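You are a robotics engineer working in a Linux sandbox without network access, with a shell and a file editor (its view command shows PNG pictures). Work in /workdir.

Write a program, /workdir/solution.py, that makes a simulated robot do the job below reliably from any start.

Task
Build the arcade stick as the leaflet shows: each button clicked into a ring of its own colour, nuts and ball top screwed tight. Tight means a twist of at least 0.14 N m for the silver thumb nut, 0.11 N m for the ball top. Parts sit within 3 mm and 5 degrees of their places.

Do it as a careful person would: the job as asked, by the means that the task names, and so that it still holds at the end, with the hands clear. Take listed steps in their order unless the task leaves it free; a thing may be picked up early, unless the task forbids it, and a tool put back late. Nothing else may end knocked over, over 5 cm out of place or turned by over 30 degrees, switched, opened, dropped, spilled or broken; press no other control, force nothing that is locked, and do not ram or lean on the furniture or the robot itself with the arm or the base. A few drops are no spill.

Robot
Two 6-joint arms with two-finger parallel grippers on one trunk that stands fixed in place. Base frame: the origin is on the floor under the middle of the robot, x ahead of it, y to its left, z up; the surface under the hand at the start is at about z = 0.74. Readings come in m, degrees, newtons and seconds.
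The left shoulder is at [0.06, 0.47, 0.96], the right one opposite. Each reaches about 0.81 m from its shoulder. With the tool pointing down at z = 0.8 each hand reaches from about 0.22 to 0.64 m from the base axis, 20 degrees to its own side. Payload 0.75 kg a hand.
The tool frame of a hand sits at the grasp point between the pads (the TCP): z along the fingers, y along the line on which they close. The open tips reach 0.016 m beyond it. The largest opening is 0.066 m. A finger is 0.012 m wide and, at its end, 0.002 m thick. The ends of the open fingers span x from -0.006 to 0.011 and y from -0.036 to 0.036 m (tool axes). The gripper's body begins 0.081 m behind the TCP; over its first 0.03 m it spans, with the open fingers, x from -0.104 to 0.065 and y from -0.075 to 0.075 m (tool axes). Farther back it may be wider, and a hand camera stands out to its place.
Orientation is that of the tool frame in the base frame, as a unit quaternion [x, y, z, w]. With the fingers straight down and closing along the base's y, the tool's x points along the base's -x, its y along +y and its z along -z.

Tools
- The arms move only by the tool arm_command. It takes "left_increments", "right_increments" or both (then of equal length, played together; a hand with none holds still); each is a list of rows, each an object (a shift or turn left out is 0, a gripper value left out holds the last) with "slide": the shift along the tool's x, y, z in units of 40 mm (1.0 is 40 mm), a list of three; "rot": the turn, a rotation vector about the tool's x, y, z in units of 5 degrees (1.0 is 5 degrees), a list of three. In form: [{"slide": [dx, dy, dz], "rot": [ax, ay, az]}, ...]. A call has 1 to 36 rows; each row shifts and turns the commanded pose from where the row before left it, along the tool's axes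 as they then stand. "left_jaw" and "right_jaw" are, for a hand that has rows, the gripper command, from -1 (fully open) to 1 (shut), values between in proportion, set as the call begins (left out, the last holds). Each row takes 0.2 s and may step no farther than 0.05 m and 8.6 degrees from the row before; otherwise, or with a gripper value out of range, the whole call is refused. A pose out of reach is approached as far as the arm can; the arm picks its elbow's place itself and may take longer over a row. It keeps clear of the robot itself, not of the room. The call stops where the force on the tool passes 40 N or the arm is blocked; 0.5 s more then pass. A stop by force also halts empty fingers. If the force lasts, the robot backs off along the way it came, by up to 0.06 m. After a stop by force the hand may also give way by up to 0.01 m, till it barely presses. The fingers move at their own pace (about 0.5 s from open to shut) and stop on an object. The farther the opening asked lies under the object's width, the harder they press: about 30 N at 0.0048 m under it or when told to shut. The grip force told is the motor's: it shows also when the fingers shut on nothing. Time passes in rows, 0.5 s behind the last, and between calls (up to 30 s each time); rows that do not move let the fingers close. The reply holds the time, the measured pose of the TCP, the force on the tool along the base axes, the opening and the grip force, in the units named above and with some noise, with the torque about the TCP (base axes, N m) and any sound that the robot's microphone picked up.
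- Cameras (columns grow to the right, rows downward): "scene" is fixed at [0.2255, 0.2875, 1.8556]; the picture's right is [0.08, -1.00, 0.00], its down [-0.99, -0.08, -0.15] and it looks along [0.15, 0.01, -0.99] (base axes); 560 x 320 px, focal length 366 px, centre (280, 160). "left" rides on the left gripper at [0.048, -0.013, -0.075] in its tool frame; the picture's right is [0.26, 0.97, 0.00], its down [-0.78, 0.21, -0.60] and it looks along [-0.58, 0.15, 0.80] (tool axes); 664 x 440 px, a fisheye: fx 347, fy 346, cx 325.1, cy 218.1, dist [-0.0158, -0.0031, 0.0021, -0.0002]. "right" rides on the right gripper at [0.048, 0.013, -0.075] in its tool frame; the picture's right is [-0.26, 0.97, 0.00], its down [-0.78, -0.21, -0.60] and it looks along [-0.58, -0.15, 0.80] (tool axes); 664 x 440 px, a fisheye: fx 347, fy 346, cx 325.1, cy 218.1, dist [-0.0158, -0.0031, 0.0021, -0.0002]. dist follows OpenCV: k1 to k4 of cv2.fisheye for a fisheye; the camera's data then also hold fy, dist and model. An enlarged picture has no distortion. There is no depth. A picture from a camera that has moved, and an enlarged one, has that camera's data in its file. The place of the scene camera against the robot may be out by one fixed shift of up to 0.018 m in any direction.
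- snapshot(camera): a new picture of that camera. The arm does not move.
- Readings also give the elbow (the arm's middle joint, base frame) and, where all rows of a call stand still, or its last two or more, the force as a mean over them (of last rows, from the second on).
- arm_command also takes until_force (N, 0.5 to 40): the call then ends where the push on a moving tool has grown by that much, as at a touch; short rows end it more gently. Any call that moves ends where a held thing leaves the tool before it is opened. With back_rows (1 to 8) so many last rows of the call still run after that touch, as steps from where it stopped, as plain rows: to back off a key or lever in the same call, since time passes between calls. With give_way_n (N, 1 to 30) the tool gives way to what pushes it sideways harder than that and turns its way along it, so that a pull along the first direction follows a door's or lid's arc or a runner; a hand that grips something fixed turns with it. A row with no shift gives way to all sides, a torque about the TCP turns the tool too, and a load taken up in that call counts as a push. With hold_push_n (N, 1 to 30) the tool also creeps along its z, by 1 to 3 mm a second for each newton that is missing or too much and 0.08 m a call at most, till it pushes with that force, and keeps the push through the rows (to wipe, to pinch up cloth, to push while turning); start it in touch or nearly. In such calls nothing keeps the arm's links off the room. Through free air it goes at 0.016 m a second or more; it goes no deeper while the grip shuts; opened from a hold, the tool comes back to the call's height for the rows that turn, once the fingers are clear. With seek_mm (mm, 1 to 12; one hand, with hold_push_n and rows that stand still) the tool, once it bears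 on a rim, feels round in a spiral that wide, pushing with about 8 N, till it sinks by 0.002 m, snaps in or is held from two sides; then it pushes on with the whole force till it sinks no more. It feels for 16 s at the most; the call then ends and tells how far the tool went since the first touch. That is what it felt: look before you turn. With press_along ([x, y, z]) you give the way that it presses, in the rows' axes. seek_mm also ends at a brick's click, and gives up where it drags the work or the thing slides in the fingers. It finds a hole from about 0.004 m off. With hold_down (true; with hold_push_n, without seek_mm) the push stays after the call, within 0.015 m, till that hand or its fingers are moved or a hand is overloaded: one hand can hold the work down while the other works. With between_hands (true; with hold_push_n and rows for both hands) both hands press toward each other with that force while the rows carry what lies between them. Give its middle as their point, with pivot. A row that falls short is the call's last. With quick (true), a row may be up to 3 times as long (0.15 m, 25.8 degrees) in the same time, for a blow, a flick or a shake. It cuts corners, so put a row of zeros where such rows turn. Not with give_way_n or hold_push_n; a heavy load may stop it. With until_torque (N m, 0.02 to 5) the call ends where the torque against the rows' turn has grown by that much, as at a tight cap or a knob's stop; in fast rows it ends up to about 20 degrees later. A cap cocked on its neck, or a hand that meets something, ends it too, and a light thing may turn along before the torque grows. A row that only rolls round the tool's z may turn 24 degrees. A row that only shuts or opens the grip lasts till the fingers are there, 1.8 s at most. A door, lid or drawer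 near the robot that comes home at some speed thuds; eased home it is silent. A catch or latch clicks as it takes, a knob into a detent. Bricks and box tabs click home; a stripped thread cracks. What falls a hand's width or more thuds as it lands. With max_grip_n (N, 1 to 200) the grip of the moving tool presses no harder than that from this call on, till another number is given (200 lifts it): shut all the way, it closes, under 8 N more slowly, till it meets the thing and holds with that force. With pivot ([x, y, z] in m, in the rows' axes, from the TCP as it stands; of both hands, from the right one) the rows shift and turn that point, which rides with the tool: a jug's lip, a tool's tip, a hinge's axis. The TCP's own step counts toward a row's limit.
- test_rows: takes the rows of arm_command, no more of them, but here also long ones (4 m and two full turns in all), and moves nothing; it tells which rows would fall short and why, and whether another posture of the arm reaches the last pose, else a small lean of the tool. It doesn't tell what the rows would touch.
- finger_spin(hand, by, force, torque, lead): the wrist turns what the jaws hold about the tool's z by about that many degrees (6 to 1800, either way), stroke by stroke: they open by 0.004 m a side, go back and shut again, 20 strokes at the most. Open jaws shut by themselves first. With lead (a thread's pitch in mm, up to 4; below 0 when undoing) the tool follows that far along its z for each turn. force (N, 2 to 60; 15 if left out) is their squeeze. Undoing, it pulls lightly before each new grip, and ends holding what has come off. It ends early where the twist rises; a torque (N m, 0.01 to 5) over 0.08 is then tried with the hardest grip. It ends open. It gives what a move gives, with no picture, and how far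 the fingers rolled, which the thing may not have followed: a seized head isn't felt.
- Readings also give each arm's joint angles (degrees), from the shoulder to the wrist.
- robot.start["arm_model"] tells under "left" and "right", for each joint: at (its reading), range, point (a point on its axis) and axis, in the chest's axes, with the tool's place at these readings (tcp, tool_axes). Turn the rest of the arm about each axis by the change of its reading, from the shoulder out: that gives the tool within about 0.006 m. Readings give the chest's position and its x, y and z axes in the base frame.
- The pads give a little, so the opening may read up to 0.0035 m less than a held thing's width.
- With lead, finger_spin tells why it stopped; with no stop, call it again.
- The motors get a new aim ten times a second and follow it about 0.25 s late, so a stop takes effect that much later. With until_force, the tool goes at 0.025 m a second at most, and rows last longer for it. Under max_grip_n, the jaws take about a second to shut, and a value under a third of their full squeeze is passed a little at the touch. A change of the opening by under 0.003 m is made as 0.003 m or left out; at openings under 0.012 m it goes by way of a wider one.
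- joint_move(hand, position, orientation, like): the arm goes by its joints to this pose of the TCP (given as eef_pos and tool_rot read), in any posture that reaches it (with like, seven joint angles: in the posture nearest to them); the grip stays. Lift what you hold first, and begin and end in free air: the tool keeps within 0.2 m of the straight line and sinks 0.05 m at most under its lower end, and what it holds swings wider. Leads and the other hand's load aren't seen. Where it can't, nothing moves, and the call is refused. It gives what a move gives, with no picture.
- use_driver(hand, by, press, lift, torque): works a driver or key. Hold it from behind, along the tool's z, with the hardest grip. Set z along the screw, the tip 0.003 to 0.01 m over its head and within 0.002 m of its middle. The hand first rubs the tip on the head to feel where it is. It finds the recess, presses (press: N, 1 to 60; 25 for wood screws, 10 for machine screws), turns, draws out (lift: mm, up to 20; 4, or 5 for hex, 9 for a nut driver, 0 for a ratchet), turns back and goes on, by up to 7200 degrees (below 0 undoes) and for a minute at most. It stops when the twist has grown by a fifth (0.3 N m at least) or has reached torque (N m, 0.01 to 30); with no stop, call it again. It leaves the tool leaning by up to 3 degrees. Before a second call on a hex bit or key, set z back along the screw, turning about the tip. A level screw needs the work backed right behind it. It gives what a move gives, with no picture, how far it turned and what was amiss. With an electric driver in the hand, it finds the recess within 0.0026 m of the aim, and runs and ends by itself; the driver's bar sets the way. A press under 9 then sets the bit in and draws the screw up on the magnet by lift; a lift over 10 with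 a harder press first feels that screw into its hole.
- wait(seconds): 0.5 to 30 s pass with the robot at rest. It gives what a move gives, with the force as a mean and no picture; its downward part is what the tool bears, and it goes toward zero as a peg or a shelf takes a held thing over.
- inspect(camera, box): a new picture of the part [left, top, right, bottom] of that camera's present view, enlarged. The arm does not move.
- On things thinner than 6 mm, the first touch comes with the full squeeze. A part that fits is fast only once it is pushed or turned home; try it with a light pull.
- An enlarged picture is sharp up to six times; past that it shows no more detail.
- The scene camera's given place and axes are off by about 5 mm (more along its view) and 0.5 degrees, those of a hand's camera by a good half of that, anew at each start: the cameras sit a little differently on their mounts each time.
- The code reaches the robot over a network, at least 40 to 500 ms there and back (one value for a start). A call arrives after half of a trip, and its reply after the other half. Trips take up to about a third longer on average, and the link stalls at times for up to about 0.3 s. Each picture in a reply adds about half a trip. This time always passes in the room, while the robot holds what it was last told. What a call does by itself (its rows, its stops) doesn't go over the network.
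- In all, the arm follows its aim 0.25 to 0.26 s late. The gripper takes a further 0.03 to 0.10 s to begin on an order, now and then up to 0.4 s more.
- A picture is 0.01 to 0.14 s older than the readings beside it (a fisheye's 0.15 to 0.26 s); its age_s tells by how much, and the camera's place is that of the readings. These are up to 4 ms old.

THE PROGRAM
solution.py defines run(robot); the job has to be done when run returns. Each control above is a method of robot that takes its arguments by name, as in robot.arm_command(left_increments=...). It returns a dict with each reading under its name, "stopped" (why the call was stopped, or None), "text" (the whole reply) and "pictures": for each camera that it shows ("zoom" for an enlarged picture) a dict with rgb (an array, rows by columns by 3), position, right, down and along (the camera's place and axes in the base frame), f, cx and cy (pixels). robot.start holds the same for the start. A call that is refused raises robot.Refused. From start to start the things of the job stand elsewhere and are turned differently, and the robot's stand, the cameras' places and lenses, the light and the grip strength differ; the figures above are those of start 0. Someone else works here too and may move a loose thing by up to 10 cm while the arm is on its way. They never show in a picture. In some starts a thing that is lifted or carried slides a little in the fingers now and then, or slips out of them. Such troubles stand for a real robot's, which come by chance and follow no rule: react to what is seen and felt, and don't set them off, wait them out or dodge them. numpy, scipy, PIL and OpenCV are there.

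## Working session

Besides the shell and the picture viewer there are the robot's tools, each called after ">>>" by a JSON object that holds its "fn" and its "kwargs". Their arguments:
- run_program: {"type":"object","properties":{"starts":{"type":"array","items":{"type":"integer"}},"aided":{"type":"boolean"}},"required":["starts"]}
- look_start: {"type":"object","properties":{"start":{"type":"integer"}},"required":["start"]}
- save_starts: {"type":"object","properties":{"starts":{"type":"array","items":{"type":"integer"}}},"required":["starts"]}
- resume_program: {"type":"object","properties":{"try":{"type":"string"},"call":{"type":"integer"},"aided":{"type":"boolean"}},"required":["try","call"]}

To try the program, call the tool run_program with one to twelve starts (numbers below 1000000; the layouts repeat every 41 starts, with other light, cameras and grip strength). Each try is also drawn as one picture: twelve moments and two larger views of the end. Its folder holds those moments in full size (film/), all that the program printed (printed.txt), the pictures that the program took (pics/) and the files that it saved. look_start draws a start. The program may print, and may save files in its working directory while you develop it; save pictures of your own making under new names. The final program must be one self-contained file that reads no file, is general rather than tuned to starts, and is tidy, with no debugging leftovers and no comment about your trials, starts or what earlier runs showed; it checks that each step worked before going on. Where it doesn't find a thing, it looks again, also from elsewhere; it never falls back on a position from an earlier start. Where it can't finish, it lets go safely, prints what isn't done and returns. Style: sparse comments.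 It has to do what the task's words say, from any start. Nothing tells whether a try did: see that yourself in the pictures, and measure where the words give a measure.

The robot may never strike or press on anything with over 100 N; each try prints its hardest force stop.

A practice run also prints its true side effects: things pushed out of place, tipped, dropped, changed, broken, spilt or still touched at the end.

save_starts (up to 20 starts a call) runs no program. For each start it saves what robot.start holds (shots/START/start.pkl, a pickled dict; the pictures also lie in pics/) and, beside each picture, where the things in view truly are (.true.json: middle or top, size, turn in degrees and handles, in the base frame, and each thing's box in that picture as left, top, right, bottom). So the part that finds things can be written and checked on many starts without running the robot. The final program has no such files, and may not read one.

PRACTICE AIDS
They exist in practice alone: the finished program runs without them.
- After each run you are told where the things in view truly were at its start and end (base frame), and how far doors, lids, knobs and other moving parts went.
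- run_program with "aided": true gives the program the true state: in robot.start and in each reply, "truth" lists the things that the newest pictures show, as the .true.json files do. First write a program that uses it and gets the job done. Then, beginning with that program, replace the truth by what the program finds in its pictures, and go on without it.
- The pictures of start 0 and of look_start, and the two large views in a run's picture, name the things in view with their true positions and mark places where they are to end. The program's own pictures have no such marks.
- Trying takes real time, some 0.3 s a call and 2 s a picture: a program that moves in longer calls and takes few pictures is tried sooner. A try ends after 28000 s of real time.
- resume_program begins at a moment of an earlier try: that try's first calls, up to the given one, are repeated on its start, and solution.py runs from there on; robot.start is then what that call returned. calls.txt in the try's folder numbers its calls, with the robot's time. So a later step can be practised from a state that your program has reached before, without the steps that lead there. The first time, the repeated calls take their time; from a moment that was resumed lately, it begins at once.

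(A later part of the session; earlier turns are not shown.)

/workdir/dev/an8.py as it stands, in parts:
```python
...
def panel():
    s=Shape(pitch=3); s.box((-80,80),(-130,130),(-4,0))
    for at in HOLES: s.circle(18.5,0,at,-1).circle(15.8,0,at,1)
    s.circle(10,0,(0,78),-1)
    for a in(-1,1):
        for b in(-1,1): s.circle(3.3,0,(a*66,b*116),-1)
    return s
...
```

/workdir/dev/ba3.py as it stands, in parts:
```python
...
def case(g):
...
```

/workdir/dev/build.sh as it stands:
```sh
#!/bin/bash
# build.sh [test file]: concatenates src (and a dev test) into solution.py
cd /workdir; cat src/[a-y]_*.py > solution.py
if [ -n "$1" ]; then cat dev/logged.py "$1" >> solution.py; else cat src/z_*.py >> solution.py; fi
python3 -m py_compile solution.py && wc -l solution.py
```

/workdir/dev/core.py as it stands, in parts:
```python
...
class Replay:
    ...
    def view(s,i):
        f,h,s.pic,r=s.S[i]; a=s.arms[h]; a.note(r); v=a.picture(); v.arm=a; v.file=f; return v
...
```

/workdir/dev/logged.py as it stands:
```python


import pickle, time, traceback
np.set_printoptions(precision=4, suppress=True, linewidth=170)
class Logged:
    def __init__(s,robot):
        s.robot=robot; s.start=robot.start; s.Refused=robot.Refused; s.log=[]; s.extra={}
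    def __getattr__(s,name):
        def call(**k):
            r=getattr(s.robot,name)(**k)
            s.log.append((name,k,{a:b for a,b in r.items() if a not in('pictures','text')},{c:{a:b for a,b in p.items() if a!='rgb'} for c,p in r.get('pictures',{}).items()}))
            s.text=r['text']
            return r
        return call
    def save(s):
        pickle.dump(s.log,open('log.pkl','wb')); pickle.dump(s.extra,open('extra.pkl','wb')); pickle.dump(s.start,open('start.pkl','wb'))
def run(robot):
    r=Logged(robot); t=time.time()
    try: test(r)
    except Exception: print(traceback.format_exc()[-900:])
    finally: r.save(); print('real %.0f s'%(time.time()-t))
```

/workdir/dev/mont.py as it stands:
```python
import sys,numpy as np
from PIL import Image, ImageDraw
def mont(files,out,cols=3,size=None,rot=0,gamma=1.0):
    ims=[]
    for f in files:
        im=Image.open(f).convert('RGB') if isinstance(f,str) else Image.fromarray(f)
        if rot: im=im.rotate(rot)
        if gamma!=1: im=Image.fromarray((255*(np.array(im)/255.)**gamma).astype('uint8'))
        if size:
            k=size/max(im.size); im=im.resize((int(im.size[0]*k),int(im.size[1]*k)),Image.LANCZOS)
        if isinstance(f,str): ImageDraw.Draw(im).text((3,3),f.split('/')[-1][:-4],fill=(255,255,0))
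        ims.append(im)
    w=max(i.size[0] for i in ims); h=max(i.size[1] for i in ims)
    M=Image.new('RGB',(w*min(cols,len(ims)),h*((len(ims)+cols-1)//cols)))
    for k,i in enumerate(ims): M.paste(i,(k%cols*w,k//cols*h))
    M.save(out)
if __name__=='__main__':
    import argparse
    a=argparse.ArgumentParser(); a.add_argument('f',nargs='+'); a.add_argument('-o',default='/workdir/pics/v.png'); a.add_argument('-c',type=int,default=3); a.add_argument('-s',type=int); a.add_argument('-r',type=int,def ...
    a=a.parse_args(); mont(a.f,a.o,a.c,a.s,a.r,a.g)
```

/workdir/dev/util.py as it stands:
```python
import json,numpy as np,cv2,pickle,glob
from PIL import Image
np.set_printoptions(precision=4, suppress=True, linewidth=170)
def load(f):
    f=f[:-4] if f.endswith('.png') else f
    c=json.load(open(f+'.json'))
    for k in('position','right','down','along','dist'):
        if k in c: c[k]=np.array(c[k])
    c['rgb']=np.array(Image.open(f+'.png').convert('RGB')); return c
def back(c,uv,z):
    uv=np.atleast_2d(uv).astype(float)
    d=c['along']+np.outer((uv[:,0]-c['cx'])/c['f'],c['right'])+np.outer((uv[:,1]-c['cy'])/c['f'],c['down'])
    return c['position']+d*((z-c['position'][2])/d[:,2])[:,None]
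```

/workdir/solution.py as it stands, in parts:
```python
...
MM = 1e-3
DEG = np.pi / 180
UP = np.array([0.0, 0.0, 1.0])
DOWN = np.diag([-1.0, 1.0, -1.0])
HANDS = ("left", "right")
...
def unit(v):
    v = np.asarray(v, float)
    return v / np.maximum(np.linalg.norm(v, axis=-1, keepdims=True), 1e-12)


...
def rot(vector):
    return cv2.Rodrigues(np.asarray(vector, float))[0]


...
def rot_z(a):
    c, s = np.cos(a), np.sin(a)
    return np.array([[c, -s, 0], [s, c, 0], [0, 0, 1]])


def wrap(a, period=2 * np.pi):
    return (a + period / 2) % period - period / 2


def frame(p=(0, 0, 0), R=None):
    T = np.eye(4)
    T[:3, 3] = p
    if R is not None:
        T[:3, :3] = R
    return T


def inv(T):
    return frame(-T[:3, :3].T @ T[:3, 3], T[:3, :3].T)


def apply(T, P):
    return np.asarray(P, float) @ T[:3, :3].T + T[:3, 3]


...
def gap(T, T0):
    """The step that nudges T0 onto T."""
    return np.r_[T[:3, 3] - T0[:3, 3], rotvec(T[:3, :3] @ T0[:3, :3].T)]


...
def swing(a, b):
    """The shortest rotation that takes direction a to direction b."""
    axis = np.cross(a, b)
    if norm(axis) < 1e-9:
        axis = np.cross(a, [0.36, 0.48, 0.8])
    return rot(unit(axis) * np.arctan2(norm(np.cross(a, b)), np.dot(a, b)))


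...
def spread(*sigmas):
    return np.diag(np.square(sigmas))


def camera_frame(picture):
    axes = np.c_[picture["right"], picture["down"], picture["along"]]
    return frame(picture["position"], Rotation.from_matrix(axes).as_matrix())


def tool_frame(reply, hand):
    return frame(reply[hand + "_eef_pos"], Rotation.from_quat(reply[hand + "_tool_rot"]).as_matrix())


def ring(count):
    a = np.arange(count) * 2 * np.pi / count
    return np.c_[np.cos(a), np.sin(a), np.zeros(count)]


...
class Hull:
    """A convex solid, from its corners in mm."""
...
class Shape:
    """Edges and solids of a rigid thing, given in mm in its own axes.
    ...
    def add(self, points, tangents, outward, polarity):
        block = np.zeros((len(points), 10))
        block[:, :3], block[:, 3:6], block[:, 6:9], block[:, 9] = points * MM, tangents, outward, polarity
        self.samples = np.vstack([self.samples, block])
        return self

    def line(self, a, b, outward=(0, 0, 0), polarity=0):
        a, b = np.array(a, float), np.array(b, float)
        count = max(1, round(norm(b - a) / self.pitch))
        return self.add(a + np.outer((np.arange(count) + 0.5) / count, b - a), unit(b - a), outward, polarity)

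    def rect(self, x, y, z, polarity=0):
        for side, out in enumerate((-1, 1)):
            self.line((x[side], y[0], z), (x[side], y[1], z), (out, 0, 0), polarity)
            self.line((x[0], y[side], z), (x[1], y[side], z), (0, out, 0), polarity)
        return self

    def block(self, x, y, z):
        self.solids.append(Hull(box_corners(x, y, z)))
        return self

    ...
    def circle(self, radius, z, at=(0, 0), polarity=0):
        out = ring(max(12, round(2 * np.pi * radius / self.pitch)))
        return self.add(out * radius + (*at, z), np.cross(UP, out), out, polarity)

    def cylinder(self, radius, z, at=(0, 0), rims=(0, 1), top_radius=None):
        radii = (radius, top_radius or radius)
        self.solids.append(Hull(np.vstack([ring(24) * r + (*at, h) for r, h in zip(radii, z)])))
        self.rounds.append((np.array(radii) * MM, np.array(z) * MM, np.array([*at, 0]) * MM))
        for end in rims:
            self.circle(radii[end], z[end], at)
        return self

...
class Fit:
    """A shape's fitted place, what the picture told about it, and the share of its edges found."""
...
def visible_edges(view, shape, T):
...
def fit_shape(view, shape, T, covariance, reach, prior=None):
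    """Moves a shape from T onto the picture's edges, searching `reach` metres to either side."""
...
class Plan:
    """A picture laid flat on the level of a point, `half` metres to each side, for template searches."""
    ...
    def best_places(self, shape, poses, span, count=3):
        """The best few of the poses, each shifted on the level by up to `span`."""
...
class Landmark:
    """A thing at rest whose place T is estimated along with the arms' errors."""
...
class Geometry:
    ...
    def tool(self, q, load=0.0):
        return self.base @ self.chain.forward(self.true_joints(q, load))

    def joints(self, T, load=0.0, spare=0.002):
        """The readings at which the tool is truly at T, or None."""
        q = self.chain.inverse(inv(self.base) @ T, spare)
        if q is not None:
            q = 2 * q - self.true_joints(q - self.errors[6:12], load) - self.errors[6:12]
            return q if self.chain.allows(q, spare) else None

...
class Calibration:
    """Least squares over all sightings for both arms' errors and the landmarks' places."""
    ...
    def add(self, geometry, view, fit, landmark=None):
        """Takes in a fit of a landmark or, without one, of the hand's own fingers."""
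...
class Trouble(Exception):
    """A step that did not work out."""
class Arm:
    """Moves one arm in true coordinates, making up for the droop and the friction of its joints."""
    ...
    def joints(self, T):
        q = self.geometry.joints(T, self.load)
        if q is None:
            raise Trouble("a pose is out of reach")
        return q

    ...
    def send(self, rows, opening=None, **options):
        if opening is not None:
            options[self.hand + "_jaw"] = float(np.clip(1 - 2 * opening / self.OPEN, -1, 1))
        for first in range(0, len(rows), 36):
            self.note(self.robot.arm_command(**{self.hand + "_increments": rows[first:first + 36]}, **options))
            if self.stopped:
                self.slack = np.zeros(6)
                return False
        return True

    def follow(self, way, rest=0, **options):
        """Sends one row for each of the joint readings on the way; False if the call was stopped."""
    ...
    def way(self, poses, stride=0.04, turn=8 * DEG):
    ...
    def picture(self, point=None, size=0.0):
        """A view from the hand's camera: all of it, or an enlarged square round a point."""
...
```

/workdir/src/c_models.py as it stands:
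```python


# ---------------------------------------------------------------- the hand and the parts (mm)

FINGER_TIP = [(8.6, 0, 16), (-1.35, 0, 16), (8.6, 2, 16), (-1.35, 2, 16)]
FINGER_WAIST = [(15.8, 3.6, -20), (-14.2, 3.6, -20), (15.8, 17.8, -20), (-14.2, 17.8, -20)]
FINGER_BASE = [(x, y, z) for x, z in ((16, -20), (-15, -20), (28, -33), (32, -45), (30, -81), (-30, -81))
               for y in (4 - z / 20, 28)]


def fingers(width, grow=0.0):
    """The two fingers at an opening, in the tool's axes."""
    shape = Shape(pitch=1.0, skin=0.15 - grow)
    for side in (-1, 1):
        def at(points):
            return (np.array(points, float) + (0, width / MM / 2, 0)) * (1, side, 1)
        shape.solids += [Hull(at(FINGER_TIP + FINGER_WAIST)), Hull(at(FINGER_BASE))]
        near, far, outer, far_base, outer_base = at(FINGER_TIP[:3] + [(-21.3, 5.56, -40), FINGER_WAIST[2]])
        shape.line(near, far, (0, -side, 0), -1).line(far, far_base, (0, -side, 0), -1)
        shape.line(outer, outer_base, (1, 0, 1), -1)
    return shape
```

View /workdir/pics/v.png

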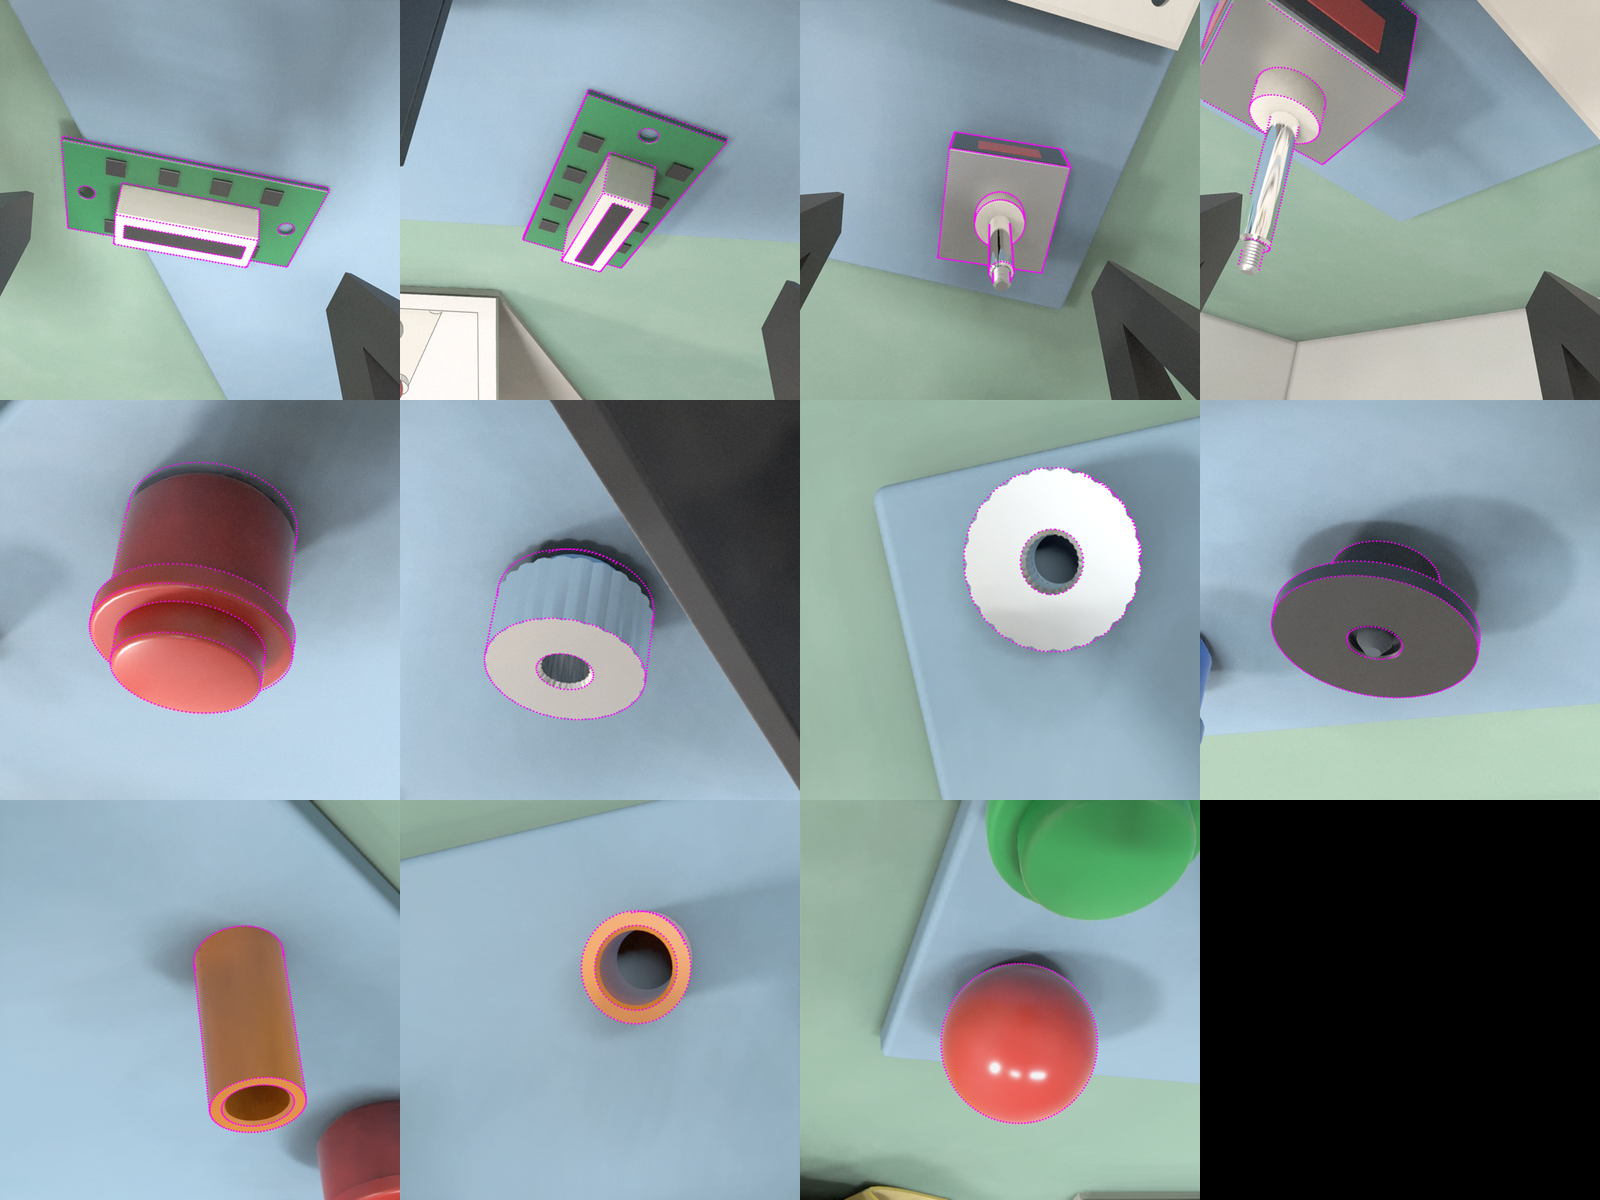

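```bash
cd /workdir
cd dev; python3 - <<'E'
from core import *
for s in range(20):
    st=pickle.load(open(f'../shots/{s}/start.pkl','rb')); p=st['pictures']['scene']; T=json.load(open(f'../shots/{s}/pics/000_scene.true.json'))['things']
    P=[t['centre'] for t in T if t['name']=='button panel']; A=np.array([t['centre'] for t in T]); 
    print(s,p['position'].round(2),round(p['f']),p['rgb'].shape[:2],'panel',P and P[0][:2],'rel',(A.min(0)-P[0])[:2].round(2) if P else '',(A.max(0)-P[0])[:2].round(2) if P else '', 'hands',np.round(st['left_eef_pos'],2),np.round(st['right_eef_pos'],2))
E
```

```text
0 [0.23 0.29 1.86] 366 (320, 560) panel [0.405, 0.628] rel [-0.11 -0.73] [0.2  0.08] hands [0.4  0.32 1.06] [ 0.34 -0.07  0.97]
1 [0.07 0.22 1.79] 351 (320, 560) panel [0.405, 0.628] rel [-0.13 -0.77] [0.21 0.07] hands [0.36 0.21 1.  ] [ 0.35 -0.06  1.02]
2 [-0.2  -0.31  1.39] 440 (320, 560) panel [0.405, 0.578] rel [-0.12 -0.77] [0.22 0.03] hands [0.35 0.22 1.03] [ 0.34 -0.09  1.02]
3 [ 0.26 -0.56  1.58] 366 (320, 560) panel [0.405, 0.378] rel [-0.1  -0.72] [0.2  0.13] hands [0.35 0.05 0.99] [ 0.31 -0.18  1.07]
4 [ 0.39 -1.05  1.55] 440 (320, 560) panel [0.405, 0.378] rel [-0.1  -0.72] [0.19 0.1 ] hands [0.35 0.06 1.02] [ 0.37 -0.27  1.01]
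5 [ 0.1  -0.66  1.73] 440 (320, 560) panel [0.405, 0.578] rel [-0.11 -0.68] [0.35 0.  ] hands [0.36 0.27 0.99] [ 0.28 -0.05  1.06]
6 [0.1  0.27 1.83] 412 (320, 560) panel [0.405, 0.478] rel [-0.13 -0.71] [0.23 0.11] hands [0.33 0.12 1.04] [ 0.38 -0.17  1.  ]
7 [-0.06 -0.3   1.65] 329 (320, 560) panel [0.355, 0.528] rel [-0.1  -0.77] [0.2  0.04] hands [0.31 0.16 1.06] [ 0.33 -0.12  1.  ]
8 [ 0.05 -0.99  1.57] 440 (320, 560) panel [0.355, 0.428] rel [-0.08 -0.77] [0.21 0.03] hands [0.34 0.09 1.01] [ 0.32 -0.16  1.06]
9 [ 0.32 -0.63  1.46] 377 (320, 560) panel [0.405, 0.478] rel [-0.09 -0.73] [0.21 0.05] hands [0.32 0.16 1.04] [ 0.32 -0.16  1.04]
10 [ 0.4  -0.3   1.66] 352 (320, 560) panel [0.405, 0.578] rel [-0.1  -0.72] [0.2 0.1] hands [0.41 0.36 0.99] [ 0.28 -0.07  1.05]
11 [ 0.37 -0.43  1.71] 334 (320, 560) panel [0.405, 0.428] rel [-0.11 -0.74] [0.21 0.12] hands [0.27 0.1  1.08] [ 0.32 -0.16  1.08]
12 [-0.08 -0.92  2.18] 440 (320, 560) panel [0.405, 0.378] rel [-0.12 -0.74] [0.19 0.11] hands [0.35 0.06 1.02] [ 0.35 -0.23  1.  ]
13 [ 0.11 -0.48  1.62] 385 (320, 560) panel [0.405, 0.378] rel [-0.12 -0.72] [0.24 0.04] hands [0.33 0.13 1.02] [ 0.32 -0.15  1.03]
14 [0.15 0.17 1.79] 419 (320, 560) panel [0.405, 0.378] rel [-0.12 -0.71] [0.25 0.  ] hands [0.34 0.11 1.04] [ 0.34 -0.24  1.05]
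15 [-0.23 -0.33  1.39] 440 (320, 560) panel [0.405, 0.578] rel [-0.09 -0.76] [0.19 0.13] hands [0.35 0.23 1.09] [ 0.35 -0.02  0.97]
16 [-0.42 -0.45  1.57] 440 (320, 560) panel [0.405, 0.578] rel [-0.1  -0.72] [0.21 0.08] hands [0.37 0.26 1.04] [ 0.35 -0.03  0.97]
17 [ 0.11 -0.47  1.9 ] 440 (320, 560) panel [0.405, 0.578] rel [-0.09 -0.74] [0.19 0.  ] hands [0.4  0.32 1.07] [ 0.28 -0.08  1.07]
18 [ 0.25 -0.46  1.47] 365 (320, 560) panel [0.455, 0.578] rel [-0.1  -0.75] [0.22 0.  ] hands [0.35 0.23 1.04] [ 0.34 -0.07  1.03]
19 [ 0.18 -1.21  1.86] 440 (320, 560) panel [0.405, 0.528] rel [-0.13 -0.73] [0.23 0.01] hands [0.36 0.21 1.05] [ 0.35 -0.07  1.02]
```

```bash
cd /workdir && cat >> src/c_models.py <<'E'


HAND_BODY = np.array([(x, side * y, z) for side in (-1, 1) for x, y, z in (
    (-104, 35, -81), (-140, 35, -150), (78, 35, -58), (90, 35, -95), (-30, 75, -81), (30, 75, -81))]) * MM

RIM, FLOOR, PANEL_TOP = 50, 4, 54
STUDS = [(-66, 116), (66, 116), (-66, -116), (66, -116)]
SHAFT, WEIGHT_SEAT, BOARD_SEAT = (0, 78), (-33, -40), (34, -40)
RINGS = [(15, 16), (-27, 16), (25, -22), (-17, -22), (25, -60), (-17, -60), (19, -98), (-23, -98)]


def rib(shape, a, b, inward, top, thickness, bevel):
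    """A white rib on the case's floor, from the line a-b of its inner face."""
    a, b, inward = (np.array([*v, 0.0]) for v in (a, b, inward))
    profile = [inward * u + UP * z for u, z in
               ((0, top - bevel), (-thickness, top), (-bevel, top), (0, FLOOR), (-thickness, FLOOR))]
    shape.solids.append(Hull([end + corner for end in (a, b) for corner in profile]))
    shape.line(a + profile[0], b + profile[0], inward, 1).line(a + profile[1], b + profile[1], -inward, 1)


def case_shape():
    shape = Shape(pitch=3).rect((-80, 80), (-130, 130), RIM).rect((-80, 80), (-130, 130), 0, -1)
    (px, py), (wx, wy), (bx, by) = SHAFT, WEIGHT_SEAT, BOARD_SEAT
    for s in (-1, 1):
        shape.block((s * 80, s * 77), (-130, 130), (0, RIM)).block((-80, 80), (s * 130, s * 127), (0, RIM))
        rib(shape, (px + s * 26.4, py - 26.4), (px + s * 26.4, py + 26.4), (-s, 0), 16, 4.2, 2.1)
        rib(shape, (px - 26.4, py + s * 26.4), (px + 26.4, py + s * 26.4), (0, -s), 16, 4.2, 2.1)
        rib(shape, (wx - 17.6, wy + s * 55.6), (wx + 17.6, wy + s * 55.6), (0, -s), 9.8, 3.2, 1.6)
        rib(shape, (bx + s * 12, by - 20), (bx + s * 12, by + 20), (-s, 0), 7.7, 3, 0)
        shape.circle(5, 7.7, (bx, by + s * 33), 1)
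        for t in (-1, 1):
            rib(shape, (wx + s * 17.6, wy + t * 20), (wx + s * 17.6, wy + t * 55.6), (-s, 0), 9.8, 3.2, 1.6)
            shape.line((s * 80, t * 130, 2), (s * 80, t * 130, RIM))
    for at in STUDS:
        shape.cylinder(3, (RIM, 65), at, rims=())
        shape.solids.append(Hull([(*(r[:2] * 7 + at), z) for r in ring(8) for z in (FLOOR, RIM)]))
    return shape


def panel_shape():
    shape = Shape(pitch=2.5).rect((-80, 80), (-130, 130), 4, 1).rect((-80, 80), (-130, 130), 0)
    for at in RINGS:
        shape.circle(18.5, 4, at, -1).circle(15.8, 4, at, 1)
    for at in STUDS:
        shape.circle(3.3, 4, at, -1)
    return shape.circle(10, 4, SHAFT, -1).block((-80, 80), (-130, 130), (0, 4))


CASE, PANEL = case_shape(), panel_shape()
E
cat > src/f_bench.py <<'E'


# ---------------------------------------------------------------- the bench

ANYWHERE = spread(0.02, 0.02, 0.015, 4 * DEG, 4 * DEG, 6 * DEG)


class Bench:
    """Both arms, their calibration and what is known about the place."""

    def __init__(self, robot):
        self.arms = [Arm(robot, hand) for hand in HANDS]
        self.calibration = Calibration(arm.geometry for arm in self.arms)
        self.case = self.panel = None
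        self.mat = min(robot.start[hand + "_eef_pos"][2] for hand in HANDS) * 0 + 0.748
        self.views = []

    def room_for(self, T):
        """How far the hand's body keeps from the bench's ends and from the leaflet behind the case."""
        body = apply(T, HAND_BODY)
        if self.case is None:
            return 1.0
        local = apply(inv(self.case.T), body)
        behind = 0.235 + 0.5 * local[:, 2] - local[:, 0]
        return min((0.6 - local[:, 1]).min(), behind[local[:, 1] < 0.2].min(initial=1), local[:, 2].min() - 0.02)

    def viewpoint(self, arm, point, distance, heading=None):
        """A pose from which the hand's camera looks down on a point, past the fingers."""
        sight = unit([-0.33, -0.09 * arm.chain.side, 0.94])
        outward = unit((point - arm.chain.shoulder) * [1, 1, 0])
        best = None
        for lean in np.arange(0, 61, 10) * DEG:
            along = np.sin(lean) * outward - np.cos(lean) * UP
            eye = point - along * distance / np.cos(lean) ** 0.7
            for turn in np.arange(-180, 180, 15) * DEG:
                R = swing(-UP, along) @ rot_z(turn) @ swing(DOWN @ sight, -UP) @ DOWN
                T = frame(eye - R @ arm.geometry.mount[:3, 3], R)
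                q = arm.geometry.joints(T, spare=0.015)
                if q is not None and self.room_for(T) > 0.03 and abs(q[3]) < 70 * DEG:
                    cost = 4 * lean + (np.abs(q - arm.q).max() if heading is None else abs(wrap(turn - heading)))
                    if best is None or cost < best[0]:
                        best = cost, T
        if best is None:
            raise Trouble("no view of a place")
        return best[1]

    def seek(self, view, shape, guess, span, turns=(0,), grain=0.002):
        """The best fit of a shape within `span` of a guess."""
        extent = np.abs(shape.samples[:, :2]).max()
        plan = Plan(view, guess[:3, 3] + UP * shape.samples[:, 2].mean(), span + 1.3 * extent, grain)
        poses = [frame(guess[:3, 3], rot_z(turn) @ guess[:3, :3]) for turn in turns]
        fits = [fit_shape(view, shape, T, ANYWHERE, 3 * grain) for T in plan.best_places(shape, poses, span)]
        return max(fits, key=lambda fit: fit.score * np.sqrt(fit.count), default=Fit(guess))

    def sight(self, arm, view, landmark, shape):
        """Fits a landmark in a view and improves the calibration with it."""
        doubt = self.calibration.doubt(arm.geometry, view.q, landmark.T[:3, 3], landmark)
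        span = 3 * np.sqrt(np.trace(doubt[:3, :3])) + 0.2 * np.sqrt(doubt[5, 5])
        if len(visible_edges(view, shape, landmark.T)[0]) < 60:
            return None
        if span > 0.012:
            fit = self.seek(view, shape, landmark.T, min(span + 0.01, 0.08), np.arange(-9, 10, 3) * DEG)
        else:
            fit = fit_shape(view, shape, landmark.T, 9 * doubt, max(span, 0.003))
        print(arm.hand, 'case' if shape is CASE else 'panel', 'span %.0f' % (span * 1e3), round(fit.score, 2), fit.count, (gap(fit.T, landmark.T) * [1e3, 1e3, 1e3, 57, 57, 57]).round(1))
        if fit.score < 0.45 or fit.count < 60:
            return None
        self.calibration.add(arm.geometry, view, fit, landmark)
        view.T = arm.geometry.tool(view.q) @ arm.geometry.mount
        view.blockers[0] = view.blockers[0][0], arm.geometry.tool(view.q)
        return fit

    def sight_fingers(self, arm, view):
        blockers, view.blockers = view.blockers, []
        fit = fit_shape(view, fingers(arm.width), arm.T, spread(*[4 * MM] * 3, *[0.3 * DEG] * 3), 0.005)
        print('fingers', round(fit.score, 2), (gap(fit.T, arm.T) * [1e3, 1e3, 1e3, 57, 57, 57]).round(1))
        if fit.score > 0.6:
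            self.calibration.add(arm.geometry, view, fit)
        view.T, view.blockers = arm.T @ arm.geometry.mount, blockers
E
cat > dev/t_survey.py <<'E'
def test(robot):
    b=Bench(robot); L,R=b.arms; st=robot.start
    def go(a,T): a.follow(a.way([T],0.06,16*DEG),1,quick=True)
    PP=np.array([t['centre'] for t in st['truth'] if t['name']=='button panel'][0]); PC=PP+[.037,-.301,0]; PC[2]=.748
    go(R,frame([0.27,-0.36,1.0],DOWN))
    go(L,b.viewpoint(L,np.array([0.43,0.36,0.748]),0.42,0)); L.picture()
    b.case=Landmark(frame(PC+[.005,.005,0]),spread(.03,.03,.003,1e-3,1e-3,.1)); b.panel=Landmark(frame(PP+[-.005,.005,-.002]),spread(.03,.03,.005,1e-3,1e-3,.1))
    def look(a,dx,dy,d,h):
        go(a,b.viewpoint(a,PC+[dx,dy,0],d,h*DEG)); v=a.picture(); b.sight_fingers(a,v); b.sight(a,v,b.panel,PANEL); b.sight(a,v,b.case,CASE)
    for x in((-0.04,0.28,.3,70),(0.15,0.3,.3,0),(0.12,0.0,.3,-60),(-0.08,0.0,.3,-140)): look(L,*x)
    go(L,frame([0.27,0.45,1.0],DOWN))
    for x in((0,-0.05,.3,0),(0,-0.1,.3,90),(0.1,-0.25,.3,150),(-0.1,-0.25,.3,60),(-0.1,-0.42,.3,0),(0.1,-0.42,.3,-70)): look(R,*x)
    go(R,frame([0.22,-0.4,1.0],DOWN))
    robot.snapshot(camera='scene')
    robot.extra.update(err=[a.geometry.errors for a in b.arms],case=b.case.T,panel=b.panel.T,PP=PP)
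    print((gap(b.case.T,frame(PC))*[1e3,1e3,1e3,57,57,57]).round(1),(gap(b.panel.T,frame(PP-[0,0,.002]))*[1e3,1e3,1e3,57,57,57]).round(1))
E
dev/build.sh dev/t_survey.py
cat > dev/mock.py <<'E'
"""Kinematic stand-in for the robot, to catch slips in the code before a real try."""
import sys,pickle,runpy,numpy as np,os
from scipy.spatial.transform import Rotation
G=runpy.run_path('/workdir/solution.py'); globals().update({k:G[k] for k in('frame','rot','DEG','tool_frame','camera_frame','inv','HANDS')})
class Mock:
    Refused=RuntimeError
    def __init__(s,n):
        s.start=pickle.load(open(f'/workdir/runs/008_start{n}/start.pkl','rb')); s.T={h:tool_frame(s.start,h) for h in HANDS}; s.M={h:inv(s.T[h])@camera_frame(s.start['pictures'][h]) for h in HANDS}; s.t=0
    def reply(s):
        r={k:v for k,v in s.start.items() if k!='pictures'}; r.update(stopped=None,text='',time=s.t)
        for h in HANDS: r[h+'_eef_pos']=s.T[h][:3,3].tolist(); r[h+'_tool_rot']=Rotation.from_matrix(s.T[h][:3,:3]).as_quat().tolist()
        return r
    def arm_command(s,**k):
        for h in HANDS:
            for w in k.get(h+'_increments',[]): s.T[h]=s.T[h]@frame(np.array(w.get('slide',[0,0,0]))*.04,rot(np.array(w.get('rot',[0,0,0]))*5*DEG)); s.t+=.2
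        return s.reply()
    def snapshot(s,camera,key=None):
        p=dict(s.start['pictures'][camera])
        if camera in HANDS: C=s.T[camera]@s.M[camera]; p.update(position=C[:3,3],right=C[:3,0],down=C[:3,1],along=C[:3,2])
        return {'pictures':{key or camera:p},'text':''}
    def inspect(s,camera,box): return s.snapshot(camera,'zoom')
    def __getattr__(s,n): return lambda **k: s.reply()
os.chdir('/tmp'); m=Mock(int(sys.argv[1])); G['run'](m); print('rows time',m.t)
E
cd dev; python3 mock.py 4 | tail -8
```

```text
870 solution.py
fingers 0.92 [ 0. -0.  0.  0.  0.  0.]
right panel span 201 0.06 742 [  7.8 -64.6   3.6   1.1   0.8  -7.6]
right case span 158 0.04 651 [ -2.7  48.9  -1.    0.6  -0.9 -10. ]
fingers 0.92 [-0. -0.  0.  0. -0.  0.]
fingers 0.92 [-0. -0.  0. -0. -0.  0.]
[5. 5. 0. 0. 0. 0.] [-5.  5.  0.  0.  0.  0.]
real 2 s
rows time 21.799999999999955
```

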